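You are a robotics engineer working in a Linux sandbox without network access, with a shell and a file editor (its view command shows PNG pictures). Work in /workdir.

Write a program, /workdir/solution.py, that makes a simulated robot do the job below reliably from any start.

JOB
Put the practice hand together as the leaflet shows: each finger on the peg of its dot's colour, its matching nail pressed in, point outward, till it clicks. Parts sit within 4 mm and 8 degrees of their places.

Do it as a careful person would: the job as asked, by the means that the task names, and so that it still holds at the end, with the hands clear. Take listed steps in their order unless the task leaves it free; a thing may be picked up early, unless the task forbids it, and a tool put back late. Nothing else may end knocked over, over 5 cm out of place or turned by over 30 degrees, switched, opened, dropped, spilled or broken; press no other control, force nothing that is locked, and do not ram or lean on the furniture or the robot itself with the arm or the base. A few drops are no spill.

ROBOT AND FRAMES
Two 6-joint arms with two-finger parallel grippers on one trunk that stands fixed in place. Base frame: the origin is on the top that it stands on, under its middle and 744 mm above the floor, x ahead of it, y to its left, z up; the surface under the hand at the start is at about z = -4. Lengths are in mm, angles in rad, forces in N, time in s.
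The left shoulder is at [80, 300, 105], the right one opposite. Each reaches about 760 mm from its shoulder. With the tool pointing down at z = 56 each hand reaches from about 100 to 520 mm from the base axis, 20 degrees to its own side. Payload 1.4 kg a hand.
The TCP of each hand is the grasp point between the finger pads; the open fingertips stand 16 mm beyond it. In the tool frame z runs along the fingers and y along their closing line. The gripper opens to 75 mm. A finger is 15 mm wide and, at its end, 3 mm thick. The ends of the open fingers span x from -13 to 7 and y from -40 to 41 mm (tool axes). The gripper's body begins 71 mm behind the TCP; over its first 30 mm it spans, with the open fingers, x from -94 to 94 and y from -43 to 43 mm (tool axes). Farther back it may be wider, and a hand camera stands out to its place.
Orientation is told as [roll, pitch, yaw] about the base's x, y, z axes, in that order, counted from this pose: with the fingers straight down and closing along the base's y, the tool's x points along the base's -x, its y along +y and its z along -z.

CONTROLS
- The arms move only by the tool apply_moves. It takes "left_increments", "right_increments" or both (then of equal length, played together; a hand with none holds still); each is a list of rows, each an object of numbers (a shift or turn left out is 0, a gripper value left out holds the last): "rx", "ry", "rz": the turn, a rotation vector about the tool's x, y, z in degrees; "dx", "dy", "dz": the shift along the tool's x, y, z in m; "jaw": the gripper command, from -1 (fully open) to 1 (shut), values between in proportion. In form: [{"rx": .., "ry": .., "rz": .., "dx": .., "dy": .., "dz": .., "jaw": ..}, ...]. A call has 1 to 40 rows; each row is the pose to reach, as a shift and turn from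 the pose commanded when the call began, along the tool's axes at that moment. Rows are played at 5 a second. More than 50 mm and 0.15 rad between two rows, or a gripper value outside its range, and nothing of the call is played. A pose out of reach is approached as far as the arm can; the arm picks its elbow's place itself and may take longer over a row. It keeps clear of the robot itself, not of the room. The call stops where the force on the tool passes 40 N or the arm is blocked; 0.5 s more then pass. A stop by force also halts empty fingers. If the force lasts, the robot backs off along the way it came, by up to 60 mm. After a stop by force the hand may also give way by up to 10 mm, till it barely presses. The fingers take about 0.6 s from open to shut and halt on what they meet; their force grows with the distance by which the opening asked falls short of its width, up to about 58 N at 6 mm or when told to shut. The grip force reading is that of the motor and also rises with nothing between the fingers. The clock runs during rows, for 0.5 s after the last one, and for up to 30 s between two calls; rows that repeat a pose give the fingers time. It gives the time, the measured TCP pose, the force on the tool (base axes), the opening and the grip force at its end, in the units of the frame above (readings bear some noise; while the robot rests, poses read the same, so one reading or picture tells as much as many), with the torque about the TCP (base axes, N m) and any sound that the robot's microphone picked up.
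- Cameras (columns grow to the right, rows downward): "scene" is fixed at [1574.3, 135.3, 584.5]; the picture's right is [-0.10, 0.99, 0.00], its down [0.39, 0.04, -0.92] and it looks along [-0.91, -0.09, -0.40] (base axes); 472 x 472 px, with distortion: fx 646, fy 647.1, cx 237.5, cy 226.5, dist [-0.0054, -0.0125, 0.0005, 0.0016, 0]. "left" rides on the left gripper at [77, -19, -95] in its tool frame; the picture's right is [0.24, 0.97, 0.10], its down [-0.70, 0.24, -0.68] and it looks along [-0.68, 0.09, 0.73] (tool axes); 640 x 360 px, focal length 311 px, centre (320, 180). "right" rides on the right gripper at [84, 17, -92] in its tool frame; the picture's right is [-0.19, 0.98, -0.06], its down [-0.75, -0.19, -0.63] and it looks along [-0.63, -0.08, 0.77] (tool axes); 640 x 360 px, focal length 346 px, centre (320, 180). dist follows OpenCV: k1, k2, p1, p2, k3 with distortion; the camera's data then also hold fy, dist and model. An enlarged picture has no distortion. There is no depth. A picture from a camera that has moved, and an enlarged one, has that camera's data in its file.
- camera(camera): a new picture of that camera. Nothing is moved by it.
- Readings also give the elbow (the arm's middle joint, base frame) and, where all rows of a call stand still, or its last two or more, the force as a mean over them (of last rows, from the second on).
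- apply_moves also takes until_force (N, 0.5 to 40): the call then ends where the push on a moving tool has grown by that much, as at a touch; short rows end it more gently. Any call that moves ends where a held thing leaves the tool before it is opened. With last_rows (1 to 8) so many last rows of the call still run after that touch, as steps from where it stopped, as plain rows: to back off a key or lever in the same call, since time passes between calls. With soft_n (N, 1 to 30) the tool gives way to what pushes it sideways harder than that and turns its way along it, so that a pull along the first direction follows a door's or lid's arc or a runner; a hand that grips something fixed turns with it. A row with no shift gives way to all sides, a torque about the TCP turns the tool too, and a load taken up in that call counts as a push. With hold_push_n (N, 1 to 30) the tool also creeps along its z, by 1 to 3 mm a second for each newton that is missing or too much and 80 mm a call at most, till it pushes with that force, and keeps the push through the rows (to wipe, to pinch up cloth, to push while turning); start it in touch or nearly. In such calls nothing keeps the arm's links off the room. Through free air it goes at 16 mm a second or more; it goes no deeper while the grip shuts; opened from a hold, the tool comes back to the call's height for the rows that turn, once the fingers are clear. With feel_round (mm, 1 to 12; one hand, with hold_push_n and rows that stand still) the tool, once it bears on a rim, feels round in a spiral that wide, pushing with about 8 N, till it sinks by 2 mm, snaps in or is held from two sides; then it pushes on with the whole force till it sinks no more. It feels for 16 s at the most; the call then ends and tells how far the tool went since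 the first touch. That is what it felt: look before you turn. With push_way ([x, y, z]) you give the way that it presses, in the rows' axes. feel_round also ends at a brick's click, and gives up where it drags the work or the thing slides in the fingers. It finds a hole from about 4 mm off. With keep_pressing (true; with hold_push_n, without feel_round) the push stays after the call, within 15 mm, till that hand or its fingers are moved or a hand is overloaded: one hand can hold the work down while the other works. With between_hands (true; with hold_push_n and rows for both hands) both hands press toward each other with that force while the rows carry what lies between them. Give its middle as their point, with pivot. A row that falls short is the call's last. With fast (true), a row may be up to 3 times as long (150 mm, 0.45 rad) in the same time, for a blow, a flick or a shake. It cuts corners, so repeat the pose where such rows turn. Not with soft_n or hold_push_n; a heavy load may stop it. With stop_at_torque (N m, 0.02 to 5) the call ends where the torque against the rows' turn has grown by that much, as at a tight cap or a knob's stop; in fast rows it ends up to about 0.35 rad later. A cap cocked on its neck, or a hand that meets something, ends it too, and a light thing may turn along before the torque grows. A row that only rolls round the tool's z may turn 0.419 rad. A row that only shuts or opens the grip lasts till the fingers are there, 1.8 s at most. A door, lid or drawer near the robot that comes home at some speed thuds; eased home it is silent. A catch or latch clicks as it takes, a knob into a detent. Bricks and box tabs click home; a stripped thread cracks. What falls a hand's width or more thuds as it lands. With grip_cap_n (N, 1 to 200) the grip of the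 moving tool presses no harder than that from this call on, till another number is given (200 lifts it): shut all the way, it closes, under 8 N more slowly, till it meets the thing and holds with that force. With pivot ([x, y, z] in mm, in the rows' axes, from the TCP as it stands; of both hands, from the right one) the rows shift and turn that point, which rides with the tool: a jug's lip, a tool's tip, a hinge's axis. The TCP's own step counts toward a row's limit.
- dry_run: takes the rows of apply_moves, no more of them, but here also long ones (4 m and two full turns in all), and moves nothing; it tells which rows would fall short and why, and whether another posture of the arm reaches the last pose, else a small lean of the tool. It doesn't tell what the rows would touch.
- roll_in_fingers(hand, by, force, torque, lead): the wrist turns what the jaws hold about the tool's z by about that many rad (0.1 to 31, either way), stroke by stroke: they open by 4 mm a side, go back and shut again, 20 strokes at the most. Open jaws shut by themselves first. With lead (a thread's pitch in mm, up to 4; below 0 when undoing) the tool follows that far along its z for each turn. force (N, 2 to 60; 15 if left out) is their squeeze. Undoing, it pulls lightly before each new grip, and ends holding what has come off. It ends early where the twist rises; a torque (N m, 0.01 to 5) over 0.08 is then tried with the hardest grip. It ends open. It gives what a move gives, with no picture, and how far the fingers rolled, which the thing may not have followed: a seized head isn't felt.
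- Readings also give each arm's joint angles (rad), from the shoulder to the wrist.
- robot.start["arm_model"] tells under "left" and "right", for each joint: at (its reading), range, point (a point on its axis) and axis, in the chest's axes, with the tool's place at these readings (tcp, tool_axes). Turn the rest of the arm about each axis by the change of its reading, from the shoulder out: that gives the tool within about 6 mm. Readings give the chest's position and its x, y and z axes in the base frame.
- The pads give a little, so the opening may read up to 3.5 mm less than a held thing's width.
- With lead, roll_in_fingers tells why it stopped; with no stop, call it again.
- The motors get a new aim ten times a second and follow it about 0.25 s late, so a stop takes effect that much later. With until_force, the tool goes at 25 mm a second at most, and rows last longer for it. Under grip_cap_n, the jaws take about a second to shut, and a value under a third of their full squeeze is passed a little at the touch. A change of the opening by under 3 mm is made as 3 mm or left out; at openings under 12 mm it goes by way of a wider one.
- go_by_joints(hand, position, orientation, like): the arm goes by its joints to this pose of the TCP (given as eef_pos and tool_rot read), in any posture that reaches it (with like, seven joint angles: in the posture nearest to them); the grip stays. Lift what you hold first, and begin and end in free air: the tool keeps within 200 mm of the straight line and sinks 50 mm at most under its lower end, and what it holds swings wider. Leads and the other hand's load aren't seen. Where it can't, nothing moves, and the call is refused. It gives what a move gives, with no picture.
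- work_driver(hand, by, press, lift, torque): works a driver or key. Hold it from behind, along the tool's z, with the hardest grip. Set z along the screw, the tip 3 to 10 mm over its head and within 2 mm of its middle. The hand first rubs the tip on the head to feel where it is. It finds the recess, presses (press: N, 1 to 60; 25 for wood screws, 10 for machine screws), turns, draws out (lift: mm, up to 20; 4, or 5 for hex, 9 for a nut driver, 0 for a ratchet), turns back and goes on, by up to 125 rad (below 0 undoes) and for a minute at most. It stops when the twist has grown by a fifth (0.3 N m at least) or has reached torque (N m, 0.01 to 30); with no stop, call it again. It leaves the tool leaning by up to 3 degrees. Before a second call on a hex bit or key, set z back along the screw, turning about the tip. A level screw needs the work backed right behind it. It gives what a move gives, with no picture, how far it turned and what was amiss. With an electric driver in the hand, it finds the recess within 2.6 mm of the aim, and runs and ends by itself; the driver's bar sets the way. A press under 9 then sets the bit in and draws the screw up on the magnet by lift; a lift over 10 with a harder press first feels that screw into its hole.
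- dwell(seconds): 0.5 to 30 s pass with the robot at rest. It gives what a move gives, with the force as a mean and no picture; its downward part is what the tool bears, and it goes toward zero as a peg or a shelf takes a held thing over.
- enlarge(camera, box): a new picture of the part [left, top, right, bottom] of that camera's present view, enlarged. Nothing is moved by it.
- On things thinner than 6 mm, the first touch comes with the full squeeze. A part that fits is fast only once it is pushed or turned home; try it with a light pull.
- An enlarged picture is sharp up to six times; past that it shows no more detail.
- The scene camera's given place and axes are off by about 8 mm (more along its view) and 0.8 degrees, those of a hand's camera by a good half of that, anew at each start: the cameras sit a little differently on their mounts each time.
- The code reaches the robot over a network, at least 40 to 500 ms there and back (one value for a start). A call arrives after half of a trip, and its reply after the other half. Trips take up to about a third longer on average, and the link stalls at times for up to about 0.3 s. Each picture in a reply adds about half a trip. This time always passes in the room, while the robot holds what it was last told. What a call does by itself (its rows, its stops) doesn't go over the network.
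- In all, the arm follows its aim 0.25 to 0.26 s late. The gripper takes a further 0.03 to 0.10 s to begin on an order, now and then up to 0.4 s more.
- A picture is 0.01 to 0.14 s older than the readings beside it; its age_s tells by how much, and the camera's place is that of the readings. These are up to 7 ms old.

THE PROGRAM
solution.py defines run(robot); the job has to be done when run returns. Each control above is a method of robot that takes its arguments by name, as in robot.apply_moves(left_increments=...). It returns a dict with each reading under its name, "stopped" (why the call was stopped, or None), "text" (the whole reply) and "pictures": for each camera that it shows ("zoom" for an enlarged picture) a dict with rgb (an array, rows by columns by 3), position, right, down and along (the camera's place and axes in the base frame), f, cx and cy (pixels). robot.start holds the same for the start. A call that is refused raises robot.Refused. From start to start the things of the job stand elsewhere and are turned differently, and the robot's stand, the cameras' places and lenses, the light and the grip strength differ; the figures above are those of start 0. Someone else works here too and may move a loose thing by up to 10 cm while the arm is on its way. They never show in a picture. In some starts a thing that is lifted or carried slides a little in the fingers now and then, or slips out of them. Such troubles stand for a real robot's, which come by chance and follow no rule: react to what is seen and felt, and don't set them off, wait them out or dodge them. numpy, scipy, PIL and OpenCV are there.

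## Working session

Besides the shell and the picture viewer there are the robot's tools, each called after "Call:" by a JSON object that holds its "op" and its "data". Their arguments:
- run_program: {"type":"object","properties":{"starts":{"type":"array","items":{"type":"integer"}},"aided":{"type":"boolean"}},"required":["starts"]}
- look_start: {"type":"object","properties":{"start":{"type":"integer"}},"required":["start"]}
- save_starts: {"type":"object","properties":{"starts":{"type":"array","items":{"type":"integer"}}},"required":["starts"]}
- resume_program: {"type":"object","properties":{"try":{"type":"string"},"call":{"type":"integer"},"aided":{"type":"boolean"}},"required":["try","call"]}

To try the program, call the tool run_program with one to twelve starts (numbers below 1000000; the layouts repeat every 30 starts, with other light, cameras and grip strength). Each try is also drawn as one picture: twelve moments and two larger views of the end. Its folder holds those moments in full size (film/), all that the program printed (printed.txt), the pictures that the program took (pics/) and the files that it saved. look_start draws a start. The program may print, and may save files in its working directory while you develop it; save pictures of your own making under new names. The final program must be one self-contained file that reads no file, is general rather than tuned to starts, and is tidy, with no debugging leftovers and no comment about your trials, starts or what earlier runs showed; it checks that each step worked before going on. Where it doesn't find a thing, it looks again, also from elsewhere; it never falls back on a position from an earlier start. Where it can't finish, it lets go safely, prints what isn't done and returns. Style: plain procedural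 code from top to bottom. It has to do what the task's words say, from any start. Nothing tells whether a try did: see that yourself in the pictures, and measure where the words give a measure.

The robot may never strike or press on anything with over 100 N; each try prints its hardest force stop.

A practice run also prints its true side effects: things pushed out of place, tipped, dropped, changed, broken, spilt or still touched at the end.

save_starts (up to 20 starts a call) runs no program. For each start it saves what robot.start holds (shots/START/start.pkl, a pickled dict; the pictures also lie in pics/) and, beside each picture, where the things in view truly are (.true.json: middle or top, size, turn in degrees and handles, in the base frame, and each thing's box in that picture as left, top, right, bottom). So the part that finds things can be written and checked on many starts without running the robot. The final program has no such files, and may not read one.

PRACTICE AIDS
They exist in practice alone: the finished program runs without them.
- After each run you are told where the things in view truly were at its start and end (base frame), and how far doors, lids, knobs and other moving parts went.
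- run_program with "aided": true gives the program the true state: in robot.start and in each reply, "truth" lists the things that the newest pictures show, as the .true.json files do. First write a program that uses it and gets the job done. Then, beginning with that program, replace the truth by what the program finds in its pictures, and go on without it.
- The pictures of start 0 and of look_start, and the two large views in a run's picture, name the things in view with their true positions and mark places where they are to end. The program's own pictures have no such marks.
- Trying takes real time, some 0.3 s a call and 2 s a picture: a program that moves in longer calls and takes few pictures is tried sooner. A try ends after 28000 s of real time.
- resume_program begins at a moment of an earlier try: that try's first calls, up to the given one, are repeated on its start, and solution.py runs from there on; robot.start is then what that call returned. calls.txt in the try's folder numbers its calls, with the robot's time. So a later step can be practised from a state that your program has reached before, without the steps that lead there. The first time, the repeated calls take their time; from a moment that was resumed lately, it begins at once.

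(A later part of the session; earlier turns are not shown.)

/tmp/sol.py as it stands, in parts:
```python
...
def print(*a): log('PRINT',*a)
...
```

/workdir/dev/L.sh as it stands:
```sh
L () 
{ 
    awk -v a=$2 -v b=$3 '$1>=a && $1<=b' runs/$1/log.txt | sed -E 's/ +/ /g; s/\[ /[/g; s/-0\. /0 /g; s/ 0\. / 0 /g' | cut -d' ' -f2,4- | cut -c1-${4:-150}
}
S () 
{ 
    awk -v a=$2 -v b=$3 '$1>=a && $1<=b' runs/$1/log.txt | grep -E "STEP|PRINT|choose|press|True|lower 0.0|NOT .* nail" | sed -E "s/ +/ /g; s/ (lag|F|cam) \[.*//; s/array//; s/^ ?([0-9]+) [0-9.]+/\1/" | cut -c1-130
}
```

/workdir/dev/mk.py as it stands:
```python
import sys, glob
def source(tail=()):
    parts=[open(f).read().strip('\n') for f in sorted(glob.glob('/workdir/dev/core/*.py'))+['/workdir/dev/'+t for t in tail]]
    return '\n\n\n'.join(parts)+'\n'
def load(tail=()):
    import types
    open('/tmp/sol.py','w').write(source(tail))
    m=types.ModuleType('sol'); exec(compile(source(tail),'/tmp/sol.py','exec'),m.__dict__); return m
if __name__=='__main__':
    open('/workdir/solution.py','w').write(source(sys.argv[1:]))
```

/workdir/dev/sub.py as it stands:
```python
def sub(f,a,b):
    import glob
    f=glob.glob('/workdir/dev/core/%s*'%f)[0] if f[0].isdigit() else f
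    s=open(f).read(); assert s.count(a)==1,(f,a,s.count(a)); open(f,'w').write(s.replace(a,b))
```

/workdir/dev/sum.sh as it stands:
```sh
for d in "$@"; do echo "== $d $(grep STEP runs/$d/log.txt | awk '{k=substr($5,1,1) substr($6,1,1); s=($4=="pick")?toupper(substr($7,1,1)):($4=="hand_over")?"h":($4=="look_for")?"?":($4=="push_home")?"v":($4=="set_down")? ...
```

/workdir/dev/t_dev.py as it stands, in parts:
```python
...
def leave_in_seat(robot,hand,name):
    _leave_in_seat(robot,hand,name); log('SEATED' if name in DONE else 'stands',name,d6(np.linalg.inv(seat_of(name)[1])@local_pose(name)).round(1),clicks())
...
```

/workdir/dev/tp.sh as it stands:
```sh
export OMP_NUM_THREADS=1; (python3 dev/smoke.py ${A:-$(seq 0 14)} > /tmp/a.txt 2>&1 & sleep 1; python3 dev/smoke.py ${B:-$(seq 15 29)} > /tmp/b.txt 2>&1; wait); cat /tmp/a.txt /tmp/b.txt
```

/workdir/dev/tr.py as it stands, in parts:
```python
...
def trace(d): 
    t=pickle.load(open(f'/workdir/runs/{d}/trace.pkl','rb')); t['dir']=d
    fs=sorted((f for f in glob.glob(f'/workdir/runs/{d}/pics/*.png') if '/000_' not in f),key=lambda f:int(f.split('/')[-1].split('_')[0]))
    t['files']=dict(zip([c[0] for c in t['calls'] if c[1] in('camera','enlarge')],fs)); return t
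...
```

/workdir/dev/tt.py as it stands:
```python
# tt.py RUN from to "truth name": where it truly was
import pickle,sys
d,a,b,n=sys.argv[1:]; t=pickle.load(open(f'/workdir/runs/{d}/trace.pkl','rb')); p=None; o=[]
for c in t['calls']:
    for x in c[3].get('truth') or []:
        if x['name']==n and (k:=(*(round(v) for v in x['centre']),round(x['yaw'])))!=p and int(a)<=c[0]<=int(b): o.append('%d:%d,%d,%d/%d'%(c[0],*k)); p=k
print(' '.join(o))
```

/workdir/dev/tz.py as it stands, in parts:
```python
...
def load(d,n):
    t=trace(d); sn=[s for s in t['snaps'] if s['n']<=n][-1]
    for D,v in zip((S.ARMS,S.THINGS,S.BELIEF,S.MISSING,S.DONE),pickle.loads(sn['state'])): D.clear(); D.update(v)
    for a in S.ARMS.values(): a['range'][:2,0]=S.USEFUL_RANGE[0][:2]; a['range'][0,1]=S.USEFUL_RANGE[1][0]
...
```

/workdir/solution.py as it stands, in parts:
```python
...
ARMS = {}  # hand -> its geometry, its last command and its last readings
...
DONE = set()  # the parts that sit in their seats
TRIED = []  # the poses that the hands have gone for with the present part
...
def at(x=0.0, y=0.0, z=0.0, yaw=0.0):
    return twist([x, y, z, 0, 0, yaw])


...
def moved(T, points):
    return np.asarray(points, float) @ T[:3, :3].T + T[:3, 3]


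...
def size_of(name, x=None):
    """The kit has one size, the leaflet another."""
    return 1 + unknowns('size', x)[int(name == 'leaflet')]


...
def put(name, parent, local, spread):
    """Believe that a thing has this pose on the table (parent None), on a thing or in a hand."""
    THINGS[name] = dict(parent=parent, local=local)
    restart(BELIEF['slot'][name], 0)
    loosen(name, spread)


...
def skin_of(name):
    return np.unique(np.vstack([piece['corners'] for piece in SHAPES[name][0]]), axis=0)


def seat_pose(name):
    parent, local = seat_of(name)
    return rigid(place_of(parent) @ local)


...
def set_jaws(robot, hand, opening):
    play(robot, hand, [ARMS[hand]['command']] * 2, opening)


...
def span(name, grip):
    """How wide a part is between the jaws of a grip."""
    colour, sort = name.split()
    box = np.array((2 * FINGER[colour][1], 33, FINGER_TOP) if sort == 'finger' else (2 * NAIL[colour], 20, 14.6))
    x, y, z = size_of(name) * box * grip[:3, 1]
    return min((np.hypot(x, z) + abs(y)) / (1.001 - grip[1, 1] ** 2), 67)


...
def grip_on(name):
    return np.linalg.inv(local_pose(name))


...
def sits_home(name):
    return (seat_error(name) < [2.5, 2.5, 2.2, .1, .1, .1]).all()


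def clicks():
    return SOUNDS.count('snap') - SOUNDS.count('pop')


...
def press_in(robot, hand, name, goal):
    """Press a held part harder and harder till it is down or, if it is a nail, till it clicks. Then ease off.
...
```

```bash
cd /workdir && . dev/L.sh; L 036_start196 806 820 150; L 036_start196 923 938 150; L 036_start196 1076 1092 150| tail -7;  L 036_start196 1138 1152 150; L 036_start196 1166 1181 150; python3 - <<'E'
import pickle,numpy as np
t=pickle.load(open('/workdir/runs/036_start196/trace.pkl','rb'))
for n,k,kw,r in t['calls']:
    if n in(*range(816,821),*range(933,940),*range(1149,1153),*range(1175,1179)) and 'tool' in r:
        h=r['hand']; print(n,h,(r['tool']@[0,0,16.3,1])[:3].round(1),r[h+'_wrist_force'],r[h+'_grip_width'],r[h+'_gripper_force'])
E
```

```text
806 measure r yen:91 cam [0.6 0.3 0.4] [1.6 -2.1 0.5 -0.3 0.2 0.6]
806 STEP pick yellow nail left [0. -2.4 5.9] p0 r0 k0 t None
811 measure l yen:93 cam [0 0.3 -0.1] [-0.2 -0.4 0 -0.3 -0.1 0.1]
814 lower 18.0 +0 [0.7 0.6 -1. ] [-0.1 -0.1 -0.1] lag [-10. 6. -15. 8. -1. 7.]
816 measure l yen:87 cam [0. 0.2 -0.1] [-0.1 -0.4 0 -0.2 0 0. ]
819 lower 0.0 +0 [0.1 -0.4 -0.5] [0.1 -0.1 0.2] lag [-8. 1. -10. 7. -6. 10.]
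820 PRINT the jaws have missed the yellow nail
923 measure l bob:95 cam [0 0.2 0.1] [0. 0.1 0 0 0 0 ]
923 measure l hoh:70 NOT holder cam [0 0 0.] [0. 0 0 0 0 -0.]
923 find l holder False hoh:70 
923 measure l tef:100 cam [0 0 -0.] [0. 0 0 0 0 -0.]
923 measure l blf:99 cam [0. 0 -0.] [0. 0 0 0 -0.1 0 ]
923 measure l yef:67 NOT yellow finger cam [0. 0 0.] [0. 0 0 0. 0 -0.]
923 measure l puf:99 cam [0 0 0.] [0 0 0 0 0 0.]
923 measure l ref:95 cam [0 0.1 0 ] [0. 0 0 0 0 -0.]
923 find l yellow nail True yen:49 (None, array([167., 22., 1., -27., 33., 77.]))
923 STEP pick yellow nail left [0. -2.5 6.9] p-16 r20 k0 t None
928 measure l yen:100 cam [0.1 0 0.1] [0.8 -0.6 0.6 -0.1 -1.5 -0.4]
931 lower 18.0 +0 [-0.6 0.4 0 ] [-0.1 -0.1 0.3] lag [-12. 9. -11. 3. 10. 16.]
933 measure l yen:98 cam [-0.1 -0.1 0.1] [-0.3 1. -0.1 0.2 -0.4 -0.2]
936 lower 0.0 +0 [0.5 -0.2 -0.3] [0 0.2 0 ] lag [-11. 4. -12. 8. 2. 10.]
937 press 2 -0.2 [0 -0.1 -0.2] [0.2 0.1 0.1] F [-0.4, -0.5, 0.6] 22.4 rel 
938 TEXT ['stopped in row 1 (left hand): the force on the tool passed its limit at 40 N (the readings are from after the stop); the commanded pose is 
938 PRINT the left arm stopped: stopped in row 1 (left hand): the force on the tool passed its limit at 40 N (the readings are from after the stop); t
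1251.6 pick yellow nail right [-0.2 -2.3 8.1] p-8 r10 k0 t None
1269.2 r yen:97 cam [0.1 0 0. ] [0.7 -0.6 0.5 -0.4 -0.4 0.3]
1272.6 18.0 +0 [0.7 -0.1 -0.8] [0. -0.2 0.1] lag [1. 5. 7. -7. 8. 3.]
1272.6 r yen:97 cam [0 0 0.1] [-0.4 -0.8 -0.2 -0.3 -0.2 0.1]
1276.7 0.0 +1 [0. -0.4 -0.5] [0.1 0.1 -0.1] lag [4. 2. 4. -6. 4. -1.]
1278.2 2 -1.1 [-0.1 -0.3 -1.1] [0.2 0.1 0 ] F [0.0, -0.2, 2.9] 22.5 rel 
1279.5 the jaws have missed the yellow nail
1337.9 r yen:88 cam [-0.1 0.4 0.2] [-1.1 -1.8 0.3 -0.4 0.2 -0.3]
1337.9 pick yellow nail left [0. -2.5 6.6] p-8 r0 k0 r None
1349.0 l yen:97 cam [-0.1 0.4 0.1] [0.4 4.2 -1.3 1.2 0.1 1. ]
1352.5 18.0 +0 [0.1 0.1 -1.3] [-0.1 0 0.1] lag [0 -2. 8. -4. -5. 2.]
1352.5 l yen:99 cam [0.1 0 0 ] [-0.7 0.4 -0.1 0.2 0 0.1]
1355.8 0.0 +0 [-0.8 0.4 0.3] [0.2 0 0.2] lag [-2. 5. 4. -5. 1. 8.]
1357.1 the jaws have missed the yellow nail
1377.8 l yen:100 cam [0. 0 0.1] [-0.4 0.9 -0.2 0 0. 0.1]
1381.2 18.0 +0 [0.1 1.1 0.4] [-0.2 0.2 0.1] lag [-2. 7. 1. -6. 0 -4.]
1381.2 l yen:100 cam [0 -0.1 0.1] [0.1 -0.3 0.1 0 0. 0.1]
1384.5 0.0 +0 [0.1 -0.4 -0.5] [-0.1 0.1 0.2] lag [1. 1. 8. -8. -2. 1.]
1387.6 l yen:100 cam [0. 0 -0.] [0 0.3 -0.2 -0.1 0.7 -0.9]
1387.6 insert yellow nail left [0 -3.3 5.5] p0 r0 k0 r
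817 left [144.1  14.1  17.1] [-0.2, -2.1, 0.8] 21.8 0.1
818 left [143.   14.3  11.9] [0.3, -0.4, 1.0] 21.8 0.1
819 left [143.1  13.9   7.6] [0.1, 0.3, 1.6] 21.8 0.0
820 left [142.2  13.3  10.8] [0.2, -0.2, 1.5] 0.0 41.8
934 left [169.9  27.4  15.4] [0.4, 0.5, 0.9] 22.4 0.0
935 left [170.1  26.5  10.2] [-0.1, -0.6, 1.5] 22.4 0.0
936 left [170.3  26.4   6.1] [-0.1, -1.9, 1.1] 22.4 0.0
937 left [169.8  26.6   6.2] [-0.4, -0.5, 0.6] 22.4 0.1
938 left [169.6  26.1   6.7] [-0.2, 0.2, 0.6] 7.8 54.0
939 left [168.9  28.   40.7] [1.4, -1.3, -0.9] 7.8 54.1
1149 left [179.3   9.   18.2] [-3.1, 4.2, -0.9] 22.6 0.0
1150 left [177.9   8.1  13.6] [-0.3, -0.2, 0.3] 22.6 0.2
1151 left [177.6   8.3   9.3] [-0.4, 3.2, 0.8] 22.6 0.1
1152 left [178.2   8.6   9.4] [0.8, 0.2, 0.7] 0.0 41.7
1175 left [177.6   7.4  14.7] [2.0, -0.5, 2.3] 22.0 0.0
1176 left [178.2   6.9  10.4] [0.0, -0.2, 1.5] 22.0 0.1
1177 left [177.9   7.2   5.5] [-0.3, -0.3, 0.4] 22.0 0.1
1178 left [177.9   7.2   5.3] [0.6, -0.3, 1.8] 13.1 53.5
```

```bash
cd /workdir && . dev/L.sh; L 036_start197 170 225 130 | grep -v lower | head -24; L 036_start198 664 805 150 | grep -v -E "measure . (bob|hoh|lel|tef|blf|yef|puf|ref|ten|bln|yen|pun|rir|lel):[0-9]+ (cam|NOT)" | head -44; python3 dev/tt.py 036_start198 640 823 "red false nail"
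```

```text
170 measure l blf:99 cam [0. 0 0.] [0.2 -0.1 0 0. 0 0.1]
175 measure l blf:98 cam [0 0 0.] [0 -0.5 0 0. 0 -0.1]
182 measure l blf:83 cam [0 0.1 0 ] [0.4 -0.8 0.1 0.1 0.5 0 ]
182 STEP insert blue finger left [0.2 -12.6 2.6] p0 r0 k0 t
185 measure l blf:25 NOT blue finger cam [0. 0 0.] [0. 0 0. 0 0 0.]
185 choose blue finger True [0. -14.4 9.7] p-29 r0 k0 t
187 measure l blf:79 bob:95 tef:100 cam [-0.1 -0.2 0.2] [-0.2 -2.8 -3.4 -0.7 0.5 0 ]
187 PRINT a place is out of the left arm's reach
188 STEP set_down blue finger left [0.1 -11.7 13. ] p-28 r1 k0 t [162. -28. 0 0. 0 -54.]
191 measure l blf:92 cam [0 0 0.] [-0.1 -0.3 -1.1 -1.2 0.2 0 ]
195 press 1 0.4 [0.3 0.2 0.4] [-0.1 -0.1 -0.1] F [-0.5, 1.4, 1.5] 16.1 rel [57.9 -161.6 -11.2 0.1 0.2 43.1]
199 measure l blf:96 cam [0.2 -0.2 0 ] [0.1 0.2 0 -0.1 0 0. ]
199 STEP pick blue finger left [0. -12.7 4.2] p8 r0 k0 t None
203 measure l blf:100 cam [0. -0.1 0 ] [0.1 0 0 0.1 0 -0.1]
208 measure l blf:98 cam [0. -0.2 0.1] [0. 0.2 0 0.2 0 0. ]
215 measure l blf:23 NOT blue finger cam [0. 0 -0.] [0. 0 0. 0 0 0.]
215 choose blue finger True [-0.1 -20.9 14.4] p6 r-1 k1 t
215 STEP insert blue finger left [-0.1 -20.9 14.4] p6 r-1 k1 t
218 measure l blf:44 NOT blue finger cam [0. 0 0.] [0. 0 0. 0 0 0.]
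218 choose blue finger True [0 -12.3 14.5] p-12 r-1 k0 t
220 measure l blf:85 bob:96 tef:100 cam [0 -0.1 -0.1] [0.1 -0.2 0 -0.1 -0.4 -0.1]
220 PRINT a place is out of the left arm's reach
221 STEP set_down blue finger left [0. -12.1 14.5] p-12 r-2 k0 t [163. -8. 0 0 0 -170.]
224 measure l blf:86 cam [0 0 -0.] [0. -0.1 0.7 1.3 0.1 -0.2]
664 measure r ren:95 bob:93 yef:93 ref:100 tef:88 blf:86 puf:90 bln:52 yen:89 pun:65 ten:66 cam [0. 0.1 0 ] [0.2 0.2 1. 0.2 0.2 -1.9]
664 PRINT the red nail is not home yet
664 STEP push_home red nail left [0.18 0.22 0.92 0 0. 0.03]
669 measure l ren:84 bob:100 yef:98 ref:96 tef:100 yen:77 ten:86 cam [-0.1 0.1 -0.1] [0. -0.2 0.3 0.1 0 -0.3]
672 measure l ren:97 cam [-0.1 0 0.1] [0.1 0 0. 0.1 -0.1 -0.1]
675 lower 18.0 +0 [-0.2 0.4 -1.4] [0 0 0.1] lag [1. -4. 0 -3. 2. -2.]
677 measure l ren:86 cam [-0.2 0.2 0.1] [0.1 0 0 -0.1 -0.1 0 ]
686 lower 0.0 +6 [0.7 -1. 1.8] [-0.2 0.1 -0.1] lag [2. 3. -4. 2. 0 -0.]
686 PRINT something is in the way of the left hand
687 STEP look_for red nail 0
701 find r holder False hoh:7 
701 find r red nail True ren:58 ('red finger', array([413., -28., 21., 5., -1., -40.]))
701 STEP push_home red nail right [0.02 0.13 3.03 0.09 0.02 0.02]
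705 measure r ren:94 bob:96 yef:91 ref:100 tef:86 blf:79 puf:89 bln:47 yen:72 pun:75 ten:73 cam [0.2 0.1 0.1] [0.2 -0.5 -1.5 -5.1 0.1 -1. ]
708 measure r ren:95 cam [-0.1 0 0. ] [0. 0 0 -0.1 -0.2 -0.2]
711 lower 18.0 +0 [0.3 0.5 0.8] [0. 0 0.1] lag [-3. -4. 9. -6. 3. 1.]
713 measure r ren:89 cam [0 0 -0.] [0. 0 0 -0.1 0 -0.1]
720 lower 0.0 +4 [-0.4 -0.2 -0.8] [0. 0.2 0 ] lag [-3. 0 2. -6. 5. 4.]
722 press 0 1.4 [0. 0.1 1.4] [-0.3 0 0.5] F [1.8, 0.3, 1.5] 14.7 rel [0 0.1 1.4 0 0.4 -0.4]
723 press 4 0.7 [-0.7 0 0.7] [-0.3 -0.2 0.2] F [-3.4, -3.2, 3.5] 14.7 rel [-0.5 -0.4 0.7 0.2 0.3 -0.1]
724 press 11 -0.5 [-0.5 -0.8 -0.5] [-0.4 0.1 0.1] F [-0.6, -0.1, 11.0] 14.7 rel [0. -0.9 -0.5 -0.1 0.4 0 ]
725 TEXT ['heard: snap'] None
725 press 18 -2.5 [-1.7 -1.4 -2.5] [-0.4 0.5 0.1] F [-0.1, 0.3, 16.7] 14.7 snap rel [-0.6 -2.2 -2.5 -0.5 0.4 0 ]
726 press 2 -0.1 [-0.5 -0.5 -0.1] [-0.5 0 0 ] F [-0.9, 0.5, 3.0] 14.7 rel [-0.2 -0.7 -0.1 0 0.5 0.2]
731 measure r ren:65 bob:98 yef:95 ref:100 tef:86 blf:90 puf:92 bln:53 yen:63 pun:68 ten:66 NOT red nail cam [-0.1 -0.1 0 ] [0. 0 0. 0 0. 0.]
731 PRINT the red nail is not where it was
731 STEP look_for red nail 0
743 find r holder True hoh:65 (None, array([350., -207., -0., -0., -0., 49.]))
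743 find r red nail True ren:54 ('red finger', array([412., -29., 19., -0., -1., -38.]))
743 STEP push_home red nail left [0.16 0.1 0.69 0 0. 0.01]
749 measure l ren:100 bob:100 yef:97 ref:100 tef:97 blf:91 bln:87 yen:100 pun:64 ten:96 cam [0 0.1 0 ] [0 0 -0.1 0.4 -0.1 -0.4]
752 measure l ren:99 cam [0. 0.1 0.1] [0. 0 0.1 -0.1 0 -0.1]
755 lower 18.0 +0 [-0.2 -0.3 0.7] [0.1 0 0.1] lag [-2. 13. -6. 1. 4. 5.]
757 measure l ren:97 cam [-0.1 0 0 ] [0 0 0 -0.2 0 -0.1]
765 lower 0.0 +5 [-0.2 -0.4 0.7] [0 0.1 0.3] lag [0. 2. -7. 4. 0 0.]
766 PRINT the jaws have missed the red nail
767 STEP look_for red nail 0
779 find r holder True hoh:66 (None, array([348., -206., -0., -0., -0., 49.]))
779 find r red nail True ren:9 ('red finger', array([413., -30., 21., 6., -1., -37.]))
779 STEP push_home red nail left [0.21 0.44 2.57 0.11 0.03 0 ]
784 measure l ren:94 bob:99 yef:98 ref:99 tef:99 blf:100 bln:69 yen:84 ten:87 cam [-0.3 0 -0.1] [0.2 -0.4 -1.7 -3.8 -2.8 0.1]
787 measure l ren:97 cam [-0.1 -0.1 0 ] [0. 0 0.1 0.1 -0.2 0 ]
790 lower 18.0 +0 [-1. 0.5 1.2] [0. 0.4 -0.1] lag [-2. 11. 1. -7. 1. 2.]
792 measure l ren:94 cam [0.1 -0.2 0 ] [0 0 0.1 0.1 -0.1 0 ]
640:404,-28,53/-39 643:403,-30,29/-39 644:403,-29,26/-38 645:403,-29,25/-38 647:404,-28,25/-38 648:404,-28,19/-38 649:405,-28,19/-38 651:405,-28,18/-38 655:405,-28,16/-38 656:405,-28,14/-38 658:405,-29,14/-38 659:405,-29,15/-38 660:404,-29,15/-41 721:404,-29,15/-40 722:405,-30,15/-38 723:405,-30,15/-37 724:405,-30,14/-37 725:404,-30,13/-37 727:404,-30,14/-37 766:407,-32,14/-37 797:407,-32,14/-38 800:407,-32,13/-38 802:407,-32,13/-37 805:407,-32,14/-37 807:405,-30,14/-40
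```

```bash
cd /workdir/dev && python3 - <<'E'
from sub import sub
sub('80',"""    put(name, None, spot, [2, 2, .3, .02, .02, .05])
""","""    fall = moved(spot, skin_of(name) * size_of(name))[:, 2].min()
    put(name, None, at(z=-fall) @ spot, [2, 2, .3, .02 + .02 * fall, .02 + .05 * fall, .05])
""")
sub('80','''def look_at_board(robot, hand, name):
''','''def is_fitted(name):
    """A finger has to sit home on its peg, and a nail has to have clicked."""
    return sits_home(name) if name.endswith('finger') else clicks() > sum(part.endswith('nail') for part in DONE)


def tick_off(name):
    if not is_fitted(name):
        raise RuntimeError('the %s is not home yet' % name)
    DONE.add(name)
    TRIED.clear()


def look_at_board(robot, hand, name):
''')
sub('80','''    """Let go of a part and see that it is home. A nail must have clicked."""
    nail = name.endswith('nail')
    set_jaws(robot, hand, ARMS[hand]['opening'] + (8 if nail else 4.5))
''','''    """Let go of a part and see that it is home."""
    set_jaws(robot, hand, ARMS[hand]['opening'] + (8 if name.endswith('nail') else 4.5))
''')
sub('80','''    if not (clicks() > sum(part.endswith('nail') for part in DONE) if nail else sits_home(name)):
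        raise RuntimeError('the %s is not home yet' % name)
    DONE.add(name)
    TRIED.clear()


def insert''','''    tick_off(name)


def insert''')
sub('80','''    """Take a fresh hold of a part that stands in its seat but is not home, and press it in."""''','''    """Look at a part that stands in its seat. If it is not home, take a fresh hold and press it in."""''')
sub('80','''    look_at_board(robot, hand, name)
    set_jaws(robot, hand, span(name, grip) + (8''','''    look_at_board(robot, hand, name)
    if sits_home(name) and is_fitted(name):
        return tick_off(name)
    set_jaws(robot, hand, span(name, grip) + (8''')
sub('80','''    press_in(robot, hand, name, seat_pose(name) @ grip_on(name))
    leave_in_seat(robot, hand, name)''','''    press_in(robot, hand, name, seat_pose(name) @ grip_on(name))
    return leave_in_seat(robot, hand, name)''')
E
cd /workdir; bash dev/tp.sh 2>&1 | tail -2 | cut -c1-200; python3 dev/mk.py t_rec.py t_dev.py; wc -l solution.py; grep -h SEATED runs/03[56]_*/log.txt | grep finger | sed -E 's/.*\[//; s/\].*//' | awk '{print $3}' | sort -n | awk '{a[NR]=$1}END{print a[1],a[int(NR/2)],a[NR-3],a[NR-1],a[NR],NR}'
```

```text
28 L   L   L   LL  L   L   R   R   L   L   435 7s []
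29 L   L   L   L   LL  R   R   R   R   R   434 6s []
1953 solution.py
-0.3 0.4 0.8 0.8 0.9 120
```

Call:
{"op": "run_program", "data": {"starts": [203,204,205,206,208,209,211,212,213,214,215,216], "aided": true}}

```text
start 203: the program ran to its end; ended at 678 s after 659 calls; force stops 0; side effects: none; picture: runs/037_start203/film.png
truly, at the start (base frame, mm): practice hand board middle [264.0, 108.0, 16.0], turned -95.0 degrees; practice thumb middle [3.0, 111.0, 0.0], turned -177.0 degrees; practice index finger middle [190.0, 360.0, 0.0], turned -170.0 degrees; practice middle finger middle [258.0, 278.0, 0.0], turned -21.0 degrees; practice ring finger middle [196.0, 500.0, 0.0], turned 68.0 degrees; practice little finger middle [87.0, 59.0, 0.0], turned -2.0 degrees; red false nail middle [320.0, -87.0, 8.0], turned -74.0 degrees; yellow false nail middle [387.0, -68.0, 8.0], turned -74.0 degrees; teal false nail middle [253.0, -105.0, 8.0], turned -74.0 degrees; blue false nail middle [366.0, -121.0, 8.0], turned -74.0 degrees; purple false nail middle [299.0, -140.0, 8.0], turned -74.0 degrees; nail holder middle [330.0, -107.0, -1.0], turned -74.0 degrees; leaflet middle [556.0, 91.0, 113.0], turned -88.0 degrees
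truly, at the end (base frame, mm): practice hand board middle [264.0, 108.0, 16.0], turned -95.0 degrees; practice thumb middle [282.0, 49.0, 12.0], turned -45.0 degrees; practice index finger middle [228.0, 81.0, 12.0], turned -77.0 degrees; practice middle finger middle [219.0, 111.0, 12.0], turned -90.0 degrees; practice ring finger middle [228.0, 141.0, 12.0], turned -104.0 degrees; practice little finger middle [249.0, 167.0, 12.0], turned -121.0 degrees; red false nail middle [262.0, 29.0, 13.0], turned -44.0 degrees; yellow false nail middle [193.0, 72.0, 13.0], turned -77.0 degrees; teal false nail middle [177.0, 111.0, 13.0], turned -89.0 degrees; blue false nail middle [190.0, 151.0, 13.0], turned -104.0 degrees; purple false nail middle [223.0, 182.0, 13.0], turned -121.0 degrees; nail holder middle [330.0, -106.0, -1.0], turned -74.0 degrees
10 done 659 calls 1039 s

start 204: the program ran to its end; ended at 674 s after 562 calls; force stops 0; side effects: none; picture: runs/037_start204/film.png
truly, at the start (base frame, mm): practice hand board middle [400.0, -57.0, 23.0], turned -67.0 degrees; practice thumb middle [432.0, 224.0, 6.0], turned 36.0 degrees; practice index finger middle [142.0, -98.0, 6.0], turned 1.0 degrees; practice middle finger middle [350.0, 186.0, 6.0], turned 78.0 degrees; practice ring finger middle [347.0, 250.0, 6.0], turned 111.0 degrees; practice little finger middle [144.0, 73.0, 6.0], turned 58.0 degrees; red false nail middle [444.0, -263.0, 14.0], turned -101.0 degrees; yellow false nail middle [516.0, -277.0, 14.0], turned -101.0 degrees; teal false nail middle [372.0, -249.0, 14.0], turned -101.0 degrees; blue false nail middle [471.0, -317.0, 14.0], turned -101.0 degrees; purple false nail middle [399.0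, -303.0, 14.0], turned -101.0 degrees; nail holder middle [444.0, -287.0, 6.0], turned -101.0 degrees; leaflet middle [671.0, -70.0, 120.0], turned -90.0 degrees
truly, at the end (base frame, mm): practice hand board middle [400.0, -57.0, 23.0], turned -67.0 degrees; practice thumb middle [447.0, -103.0, 19.0], turned -15.0 degrees; practice index finger middle [380.0, -99.0, 19.0], turned -50.0 degrees; practice middle finger middle [357.0, -77.0, 19.0], turned -61.0 degrees; practice ring finger middle [351.0, -45.0, 19.0], turned -73.0 degrees; practice little finger middle [358.0, -10.0, 19.0], turned -91.0 degrees; red false nail middle [440.0, -131.0, 20.0], turned -16.0 degrees; yellow false nail middle [351.0, -124.0, 20.0], turned -50.0 degrees; teal false nail middle [318.0, -99.0, 20.0], turned -61.0 degrees; blue false nail middle [311.0, -57.0, 21.0], turned -74.0 degrees; purple false nail middle [326.0, -9.0, 21.0], turned -92.0 degrees; nail holder middle [442.0, -287.0, 6.0], turned -102.0 degrees
10 done 562 calls 1039 s

start 205: the program ran to its end; ended at 863 s after 587 calls; force stops 0; side effects: none; picture: runs/037_start205/film.png
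truly, at the start (base frame, mm): practice hand board middle [382.0, -6.0, 16.0], turned -87.0 degrees; practice thumb middle [116.0, -67.0, 1.0], turned 88.0 degrees; practice index finger middle [325.0, 198.0, 1.0], turned 81.0 degrees; practice middle finger middle [386.0, 145.0, 1.0], turned 140.0 degrees; practice little finger middle [307.0, 369.0, 1.0], turned -71.0 degrees; red false nail middle [290.0, -173.0, 8.0], turned -73.0 degrees; teal false nail middle [225.0, -192.0, 8.0], turned -73.0 degrees; blue false nail middle [334.0, -205.0, 8.0], turned -73.0 degrees; purple false nail middle [270.0, -225.0, 8.0], turned -73.0 degrees; nail holder middle [300.0, -193.0, 0.0], turned -73.0 degrees; leaflet middle [610.0, -21.0, 116.0], turned -89.0 degrees
truly, at the end (base frame, mm): practice hand board middle [352.0, -3.0, 16.0], turned -87.0 degrees; practice thumb middle [379.0, -57.0, 12.0], turned -35.0 degrees; practice index finger middle [322.0, -33.0, 12.0], turned -70.0 degrees; practice middle finger middle [309.0, -6.0, 12.0], turned -82.0 degrees; practice ring finger middle [313.0, 24.0, 12.0], turned -94.0 degrees; practice little finger middle [330.0, 52.0, 12.0], turned -113.0 degrees; red false nail middle [363.0, -79.0, 14.0], turned -35.0 degrees; yellow false nail middle [289.0, -46.0, 14.0], turned -69.0 degrees; teal false nail middle [268.0, -11.0, 14.0], turned -82.0 degrees; blue false nail middle [276.0, 26.0, 14.0], turned -94.0 degrees; purple false nail middle [304.0, 63.0, 14.0], turned -112.0 degrees; nail holder middle [296.0, -194.0, 0.0], turned -73.0 degrees
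10 done 587 calls 1228 s

start 206: the program ran to its end; ended at 786 s after 737 calls; force stops 0; side effects: none; picture: runs/037_start206/film.png
truly, at the start (base frame, mm): practice hand board middle [379.0, 101.0, 20.0], turned -97.0 degrees; practice thumb middle [330.0, 319.0, 4.0], turned 173.0 degrees; practice index finger middle [358.0, 389.0, 4.0], turned 96.0 degrees; practice middle finger middle [152.0, 107.0, 4.0], turned 10.0 degrees; practice ring finger middle [422.0, 339.0, 4.0], turned -104.0 degrees; practice little finger middle [444.0, 275.0, 4.0], turned 96.0 degrees; red false nail middle [368.0, -113.0, 12.0], turned -121.0 degrees; yellow false nail middle [427.0, -148.0, 12.0], turned -121.0 degrees; teal false nail middle [310.0, -78.0, 12.0], turned -121.0 degrees; blue false nail middle [375.0, -169.0, 12.0], turned -121.0 degrees; purple false nail middle [316.0, -134.0, 12.0], turned -121.0 degrees; nail holder middle [361.0, -134.0, 4.0], turned -121.0 degrees; leaflet middle [635.0, 153.0, 138.0], turned -90.0 degrees
truly, at the end (base frame, mm): practice hand board middle [379.0, 102.0, 20.0], turned -98.0 degrees; practice thumb middle [395.0, 43.0, 16.0], turned -48.0 degrees; practice index finger middle [344.0, 76.0, 16.0], turned -78.0 degrees; practice middle finger middle [335.0, 107.0, 16.0], turned -93.0 degrees; practice ring finger middle [346.0, 138.0, 16.0], turned -109.0 degrees; practice little finger middle [368.0, 161.0, 16.0], turned -125.0 degrees; red false nail middle [374.0, 24.0, 18.0], turned -47.0 degrees; yellow false nail middle [309.0, 68.0, 18.0], turned -78.0 degrees; teal false nail middle [293.0, 110.0, 18.0], turned -93.0 degrees; blue false nail middle [310.0, 151.0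, 18.0], turned -109.0 degrees; purple false nail middle [344.0, 178.0, 18.0], turned -124.0 degrees; nail holder middle [359.0, -135.0, 4.0], turned -121.0 degrees
10 done 737 calls 1178 s

start 208: the program ran to its end; ended at 724 s after 654 calls; force stops 0; side effects: none; picture: runs/037_start208/film.png
truly, at the start (base frame, mm): practice hand board middle [257.0, 69.0, 19.0], turned 141.0 degrees; practice thumb middle [573.0, 268.0, 3.0], turned 176.0 degrees; practice index finger middle [491.0, 124.0, 3.0], turned -63.0 degrees; practice middle finger middle [392.0, 342.0, 3.0], turned -86.0 degrees; practice ring finger middle [416.0, 184.0, 3.0], turned 125.0 degrees; practice little finger middle [136.0, 203.0, 3.0], turned -141.0 degrees; red false nail middle [177.0, -104.0, 11.0], turned -137.0 degrees; yellow false nail middle [226.0, -157.0, 11.0], turned -137.0 degrees; teal false nail middle [127.0, -50.0, 11.0], turned -137.0 degrees; blue false nail middle [167.0, -163.0, 11.0], turned -137.0 degrees; purple false nail middle [117.0, -109.0, 11.0], turned -137.0 degrees; leaflet middle [492.0, -115.0, 116.0], turned -131.0 degrees; nail holder middle [162.0, -123.0, 2.0], turned -137.0 degrees
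truly, at the end (base frame, mm): practice hand board middle [257.0, 69.0, 19.0], turned 141.0 degrees; practice thumb middle [195.0, 88.0, 15.0], turned -168.0 degrees; practice index finger middle [254.0, 115.0, 15.0], turned 160.0 degrees; practice middle finger middle [286.0, 106.0, 15.0], turned 146.0 degrees; practice ring finger middle [307.0, 80.0, 15.0], turned 133.0 degrees; practice little finger middle [316.0, 46.0, 15.0], turned 115.0 degrees; red false nail middle [189.0, 117.0, 17.0], turned -167.0 degrees; yellow false nail middle [268.0, 152.0, 17.0], turned 159.0 degrees; teal false nail middle [311.0, 143.0, 17.0], turned 148.0 degrees; blue false nail middle [337.0, 108.0, 17.0], turned 133.0 degrees; purple false nail middle [345.0, 60.0, 17.0], turned 116.0 degrees; leaflet middle [492.0, -115.0, 116.0], turned -131.0 degrees
10 done 654 calls 1129 s

start 209: the program ran to its end; ended at 590 s after 560 calls; force stops 0; side effects: none; picture: runs/037_start209/film.png
truly, at the start (base frame, mm): practice hand board middle [387.0, 5.0, 18.0], turned -25.0 degrees; practice thumb middle [198.0, 289.0, 3.0], turned -89.0 degrees; practice index finger middle [423.0, 355.0, 3.0], turned 68.0 degrees; practice middle finger middle [469.0, 184.0, 3.0], turned 162.0 degrees; practice ring finger middle [296.0, 162.0, 3.0], turned -26.0 degrees; practice little finger middle [386.0, 233.0, 3.0], turned 28.0 degrees; red false nail middle [367.0, -174.0, 10.0], turned -104.0 degrees; yellow false nail middle [433.0, -191.0, 10.0], turned -104.0 degrees; teal false nail middle [301.0, -157.0, 10.0], turned -104.0 degrees; blue false nail middle [389.0, -225.0, 10.0], turned -104.0 degrees; purple false nail middle [323.0, -209.0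, 10.0], turned -104.0 degrees; nail holder middle [366.0, -196.0, 2.0], turned -104.0 degrees; leaflet middle [634.0, -48.0, 124.0], turned -89.0 degrees
truly, at the end (base frame, mm): practice hand board middle [387.0, 5.0, 18.0], turned -25.0 degrees; practice thumb middle [447.0, 2.0, 14.0], turned 24.0 degrees; practice index finger middle [401.0, -37.0, 14.0], turned -6.0 degrees; practice middle finger middle [368.0, -35.0, 14.0], turned -23.0 degrees; practice ring finger middle [343.0, -16.0, 14.0], turned -35.0 degrees; practice little finger middle [328.0, 11.0, 14.0], turned -50.0 degrees; red false nail middle [459.0, -24.0, 16.0], turned 27.0 degrees; yellow false nail middle [397.0, -73.0, 16.0], turned -7.0 degrees; teal false nail middle [351.0, -73.0, 16.0], turned -23.0 degrees; blue false nail middle [321.0, -48.0, 16.0], turned -36.0 degrees; purple false nail middle [306.0, -8.0, 16.0], turned -51.0 degrees; nail holder middle [363.0, -198.0, 2.0], turned -104.0 degrees
10 done 560 calls 973 s

start 211: the program ran to its end; ended at 826 s after 625 calls; force stops 0; side effects: none; picture: runs/037_start211/film.png
truly, at the start (base frame, mm): practice hand board middle [323.0, 25.0, 24.0], turned -92.0 degrees; practice thumb middle [188.0, 319.0, 9.0], turned 69.0 degrees; practice index finger middle [315.0, 185.0, 9.0], turned 72.0 degrees; practice middle finger middle [372.0, 407.0, 9.0], turned 89.0 degrees; practice ring finger middle [360.0, 289.0, 9.0], turned 36.0 degrees; practice little finger middle [180.0, 185.0, 9.0], turned -107.0 degrees; red false nail middle [303.0, -202.0, 16.0], turned -130.0 degrees; yellow false nail middle [356.0, -247.0, 16.0], turned -130.0 degrees; teal false nail middle [251.0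, -158.0, 16.0], turned -130.0 degrees; blue false nail middle [301.0, -259.0, 16.0], turned -130.0 degrees; purple false nail middle [248.0, -214.0, 16.0], turned -130.0 degrees; nail holder middle [292.0, -222.0, 8.0], turned -130.0 degrees; leaflet middle [584.0, -81.0, 127.0], turned -88.0 degrees
truly, at the end (base frame, mm): practice hand board middle [322.0, 24.0, 24.0], turned -92.0 degrees; practice thumb middle [344.0, -33.0, 20.0], turned -41.0 degrees; practice index finger middle [289.0, -5.0, 20.0], turned -72.0 degrees; practice middle finger middle [278.0, 26.0, 20.0], turned -88.0 degrees; practice ring finger middle [285.0, 55.0, 20.0], turned -100.0 degrees; practice little finger middle [305.0, 83.0, 20.0], turned -119.0 degrees; red false nail middle [326.0, -54.0, 22.0], turned -40.0 degrees; yellow false nail middle [254.0, -16.0, 22.0], turned -73.0 degrees; teal false nail middle [235.0, 24.0, 22.0], turned -88.0 degrees; blue false nail middle [247.0, 62.0, 22.0], turned -101.0 degrees; purple false nail middle [279.0, 97.0, 22.0], turned -118.0 degrees; nail holder middle [290.0, -223.0, 8.0], turned -130.0 degrees
10 done 625 calls 1129 s

start 212: the program ran to its end; ended at 701 s after 730 calls; force stops 0; side effects: none; picture: runs/037_start212/film.png
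truly, at the start (base frame, mm): practice hand board middle [376.0, 13.0, 17.0], turned -94.0 degrees; practice thumb middle [443.0, 220.0, 1.0], turned -177.0 degrees; practice index finger middle [136.0, 211.0, 1.0], turned -87.0 degrees; practice middle finger middle [293.0, 371.0, 1.0], turned -59.0 degrees; practice ring finger middle [303.0, 215.0, 1.0], turned 166.0 degrees; practice little finger middle [468.0, 412.0, 1.0], turned 157.0 degrees; red false nail middle [405.0, -166.0, 9.0], turned -103.0 degrees; yellow false nail middle [475.0, -183.0, 9.0], turned -103.0 degrees; teal false nail middle [335.0, -150.0, 9.0], turned -103.0 degrees; blue false nail middle [430.0, -220.0, 9.0], turned -103.0 degrees; purple false nail middle [360.0, -203.0, 9.0], turned -103.0 degrees; nail holder middle [404.0, -190.0, 0.0], turned -103.0 degrees; leaflet middle [648.0, 17.0, 123.0], turned -91.0 degrees
truly, at the end (base frame, mm): practice hand board middle [376.0, 12.0, 17.0], turned -94.0 degrees; practice thumb middle [396.0, -49.0, 13.0], turned -40.0 degrees; practice index finger middle [340.0, -17.0, 13.0], turned -74.0 degrees; practice middle finger middle [330.0, 14.0, 13.0], turned -88.0 degrees; practice ring finger middle [339.0, 46.0, 13.0], turned -102.0 degrees; practice little finger middle [360.0, 73.0, 13.0], turned -120.0 degrees; red false nail middle [378.0, -71.0, 15.0], turned -40.0 degrees; yellow false nail middle [304.0, -28.0, 15.0], turned -74.0 degrees; teal false nail middle [286.0, 13.0, 15.0], turned -90.0 degrees; blue false nail middle [299.0, 54.0, 15.0], turned -101.0 degrees; purple false nail middle [333.0, 89.0, 15.0], turned -121.0 degrees; nail holder middle [402.0, -190.0, 0.0], turned -103.0 degrees
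10 done 730 calls 1112 s

start 213: the program ran to its end; ended at 981 s after 777 calls; force stops 0; side effects: none; picture: runs/037_start213/film.png
truly, at the start (base frame, mm): practice hand board middle [375.0, -111.0, 22.0], turned -13.0 degrees; practice thumb middle [552.0, -222.0, 7.0], turned 123.0 degrees; practice index finger middle [518.0, 117.0, 7.0], turned 27.0 degrees; practice middle finger middle [510.0, 3.0, 7.0], turned 73.0 degrees; practice ring finger middle [587.0, -119.0, 7.0], turned 57.0 degrees; practice little finger middle [677.0, -226.0, 7.0], turned -176.0 degrees; red false nail middle [183.0, -77.0, 14.0], turned -168.0 degrees; yellow false nail middle [197.0, -144.0, 14.0], turned -168.0 degrees; teal false nail middle [169.0, -9.0, 14.0], turned -168.0 degrees; blue false nail middle [146.0, -120.0, 14.0], turned -168.0 degrees; purple false nail middle [132.0, -52.0, 14.0], turned -168.0 degrees; leaflet middle [424.0, -371.0, 121.0], turned 173.0 degrees; nail holder middle [162.0, -86.0, 6.0], turned -168.0 degrees
truly, at the end (base frame, mm): practice hand board middle [376.0, -111.0, 22.0], turned -13.0 degrees; practice thumb middle [437.0, -101.0, 18.0], turned 39.0 degrees; practice index finger middle [399.0, -149.0, 18.0], turned 7.0 degrees; practice middle finger middle [367.0, -155.0, 18.0], turned -7.0 degrees; practice ring finger middle [339.0, -141.0, 18.0], turned -21.0 degrees; practice little finger middle [316.0, -116.0, 18.0], turned -38.0 degrees; red false nail middle [455.0, -123.0, 20.0], turned 39.0 degrees; yellow false nail middle [403.0, -186.0, 20.0], turned 5.0 degrees; teal false nail middle [362.0, -196.0, 20.0], turned -8.0 degrees; blue false nail middle [325.0, -177.0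, 20.0], turned -22.0 degrees; purple false nail middle [298.0, -140.0, 20.0], turned -38.0 degrees; leaflet middle [424.0, -371.0, 121.0], turned 173.0 degrees
10 done 777 calls 1327 s

start 214: the program ran to its end; ended at 674 s after 597 calls; force stops 0; side effects: none; picture: runs/037_start214/film.png
truly, at the start (base frame, mm): practice hand board middle [311.0, -25.0, 18.0], turned -88.0 degrees; practice thumb middle [120.0, 206.0, 1.0], turned 124.0 degrees; practice index finger middle [452.0, 256.0, 1.0], turned 160.0 degrees; practice middle finger middle [202.0, 315.0, 1.0], turned -95.0 degrees; practice ring finger middle [344.0, 143.0, 1.0], turned 37.0 degrees; practice little finger middle [479.0, 166.0, 1.0], turned 30.0 degrees; red false nail middle [341.0, -229.0, 9.0], turned -92.0 degrees; yellow false nail middle [413.0, -231.0, 9.0], turned -92.0 degrees; teal false nail middle [268.0, -226.0, 9.0], turned -92.0 degrees; blue false nail middle [375.0, -277.0, 9.0], turned -92.0 degrees; purple false nail middle [303.0, -275.0, 9.0], turned -92.0 degrees; nail holder middle [344.0, -252.0, 0.0], turned -92.0 degrees; leaflet middle [639.0, 7.0, 127.0], turned -90.0 degrees
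truly, at the end (base frame, mm): practice hand board middle [311.0, -25.0, 18.0], turned -88.0 degrees; practice thumb middle [337.0, -84.0, 14.0], turned -36.0 degrees; practice index finger middle [278.0, -58.0, 14.0], turned -69.0 degrees; practice middle finger middle [264.0, -27.0, 13.0], turned -83.0 degrees; practice ring finger middle [270.0, 6.0, 14.0], turned -97.0 degrees; practice little finger middle [289.0, 35.0, 14.0], turned -114.0 degrees; red false nail middle [320.0, -107.0, 15.0], turned -37.0 degrees; yellow false nail middle [241.0, -71.0, 15.0], turned -70.0 degrees; teal false nail middle [220.0, -32.0, 15.0], turned -83.0 degrees; blue false nail middle [229.0, 11.0, 15.0], turned -97.0 degrees; purple false nail middle [260.0, 47.0, 15.0], turned -114.0 degrees; nail holder middle [342.0, -254.0, 0.0], turned -93.0 degrees
10 done 597 calls 1048 s

start 215: the program ran to its end; ended at 863 s after 623 calls; force stops 0; side effects: none; picture: runs/037_start215/film.png
truly, at the start (base frame, mm): practice hand board middle [382.0, -114.0, 17.0], turned -106.0 degrees; practice thumb middle [170.0, -80.0, 1.0], turned 39.0 degrees; practice index finger middle [328.0, 141.0, 1.0], turned -97.0 degrees; practice middle finger middle [502.0, 126.0, 1.0], turned -78.0 degrees; practice ring finger middle [230.0, 15.0, 1.0], turned 23.0 degrees; practice little finger middle [349.0, 206.0, 1.0], turned 17.0 degrees; red false nail middle [382.0, -288.0, 8.0], turned -121.0 degrees; yellow false nail middle [443.0, -325.0, 8.0], turned -121.0 degrees; teal false nail middle [321.0, -250.0, 8.0], turned -121.0 degrees; blue false nail middle [389.0, -346.0, 8.0], turned -121.0 degrees; purple false nail middle [328.0, -309.0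, 8.0], turned -121.0 degrees; nail holder middle [374.0, -310.0, 0.0], turned -121.0 degrees; leaflet middle [623.0, -174.0, 117.0], turned -96.0 degrees
truly, at the end (base frame, mm): practice hand board middle [382.0, -114.0, 17.0], turned -106.0 degrees; practice thumb middle [389.0, -178.0, 13.0], turned -53.0 degrees; practice index finger middle [341.0, -134.0, 13.0], turned -88.0 degrees; practice middle finger middle [338.0, -102.0, 13.0], turned -101.0 degrees; practice ring finger middle [353.0, -73.0, 13.0], turned -117.0 degrees; practice little finger middle [379.0, -53.0, 13.0], turned -130.0 degrees; red false nail middle [366.0, -196.0, 14.0], turned -53.0 degrees; yellow false nail middle [303.0, -136.0, 14.0], turned -88.0 degrees; teal false nail middle [295.0, -94.0, 14.0], turned -102.0 degrees; blue false nail middle [318.0, -54.0, 14.0], turned -117.0 degrees; purple false nail middle [355.0, -33.0, 14.0], turned -132.0 degrees; nail holder middle [371.0, -310.0, 0.0], turned -121.0 degrees; leaflet middle [623.0, -174.0, 117.0], turned -96.0 degrees
10 done 623 calls 1172 s

start 216: the program ran to its end; ended at 866 s after 684 calls; force stops 0; side effects: none; picture: runs/037_start216/film.png
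truly, at the start (base frame, mm): practice hand board middle [387.0, 2.0, 21.0], turned -97.0 degrees; practice thumb middle [441.0, 357.0, 6.0], turned 9.0 degrees; practice index finger middle [328.0, 248.0, 6.0], turned 148.0 degrees; practice middle finger middle [445.0, 187.0, 6.0], turned 65.0 degrees; practice ring finger middle [368.0, 343.0, 6.0], turned 160.0 degrees; practice little finger middle [255.0, 247.0, 6.0], turned 138.0 degrees; red false nail middle [258.0, -187.0, 14.0], turned -87.0 degrees; yellow false nail middle [324.0, -183.0, 14.0], turned -87.0 degrees; teal false nail middle [191.0, -191.0, 14.0], turned -87.0 degrees; blue false nail middle [294.0, -228.0, 14.0], turned -87.0 degrees; purple false nail middle [227.0, -232.0, 14.0], turned -87.0 degrees; nail holder middle [263.0, -209.0, 6.0], turned -87.0 degrees; leaflet middle [636.0, -15.0, 140.0], turned -96.0 degrees
truly, at the end (base frame, mm): practice hand board middle [386.0, 1.0, 21.0], turned -97.0 degrees; practice thumb middle [403.0, -57.0, 18.0], turned -43.0 degrees; practice index finger middle [352.0, -25.0, 18.0], turned -76.0 degrees; practice middle finger middle [343.0, 4.0, 18.0], turned -90.0 degrees; practice ring finger middle [353.0, 34.0, 18.0], turned -107.0 degrees; practice little finger middle [374.0, 57.0, 18.0], turned -121.0 degrees; red false nail middle [384.0, -77.0, 19.0], turned -44.0 degrees; yellow false nail middle [318.0, -34.0, 19.0], turned -77.0 degrees; teal false nail middle [303.0, 4.0, 19.0], turned -91.0 degrees; blue false nail middle [317.0, 45.0, 19.0], turned -106.0 degrees; purple false nail middle [349.0, 71.0, 19.0], turned -121.0 degrees; nail holder middle [261.0, -209.0, 6.0], turned -87.0 degrees
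10 done 684 calls 1212 s
```

```bash
cd /workdir && N=4 W=100 bash dev/sum.sh $(cd runs; ls -d 037_*); python3 dev/tt.py 037_start205 0 600 "practice hand board"
```

```text
== 037_start203  tf:Li bf:Li yf:Li pf:R_Li rf:Li? tn:Li bn:Ri yn:Ri pn:Liv rn:Li :I
 579 600.0 PRINT the purple nail is not home yet
== 037_start204  tf:Li bf:Li yf:Ri pf:Ri rf:L_Ri? tn:Ri bn:Ri yn:Ri pn:Ri rn:Ri :I
== 037_start205  tf:Li?i bf:Ri yf:Li pf:Li rf:Li tn:Ri bn:Ri yn:Ri? pn:Ri rn:Ri :I
 171 231.5 PRINT the board is not where it was
== 037_start206  tf:Ri bf:Li yf:L_Li pf:L_Li rf:Li? tn:Li bn:Riv?v?v? yn:Rii pn:Li rn:Rii :I
 453 462.4 PRINT the blue nail is not home yet
 470 481.9 PRINT the jaws have missed the blue nail
 502 517.2 PRINT the jaws have missed the blue nail
 593 612.6 PRINT the yellow nail has not gone into its seat
== 037_start208  tf:Li bf:L?Li yf:Li pf:L_Li rf:L_Li? tn:Li bn:Li yn:Ri pn:Liv rn:Li :I
 147 149.6 PRINT the blue finger is not where it was
 557 621.2 PRINT the purple nail is not home yet
== 037_start209  tf:Li bf:Li yf:Li pf:Li rf:L_Li? tn:Ri bn:Ri yn:Ri pn:Ri rn:Riv :I
 517 530.6 PRINT the red nail is not home yet
== 037_start211  tf:L_Li bf:Li yf:Li pf:Li rf:L_Li? tn:Ri bn:Ri yn:Ri pn:Ri rn:Ri :I
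== 037_start212  tf:Li bf:Li yf:Lii pf:L_Li rf:L_R?R_Ri tn:Ri? bn:Riv yn:Ri pn:Riv rn:Ri :I
 230 196.6 PRINT the yellow finger has not gone into its seat
 353 323.3 PRINT the red finger is not where it was
 523 474.2 TEXT ['heard: pop'] None
 528 478.8 PRINT the blue nail is not home yet
== 037_start213  tf:L_Ri bf:R_Ri yf:L_Ri pf:d?R_Li rf:R?Ri?? tn:Ri bn:R_Ri yn:Ri pn:Li rn:Ri :I
 448 556.3 PRINT the red finger is not where it was
== 037_start214  tf:L?Li bf:Ri yf:Li pf:L_Li rf:L_Li? tn:Ri bn:Ri yn:Ri pn:Ri rn:Ri :I
 99 90.6 PRINT the left arm stopped: out of reach
== 037_start215  tf:Li bf:Ri yf:L_Ri pf:L??L_Ri rf:Ri? tn:Ri bn:Ri yn:Ri pn:Ri rn:Ri :I
 267 370.6 PRINT the purple finger is not where it was
== 037_start216  tf:L??L_Li bf:Li yf:Li pf:Li rf:L_Ri? tn:Ri bn:Riv yn:Ri pn:Riv rn:Ri :I
 131 150.0 PRINT the teal finger is not where it was
 486 589.8 TEXT ['heard: pop'] None
 491 594.6 PRINT the blue nail is not home yet
 602 745.3 PRINT the purple nail is not home yet
1:382,-6,16/-87 151:352,-1,16/-87 242:352,-2,16/-87 322:352,-3,16/-87
```

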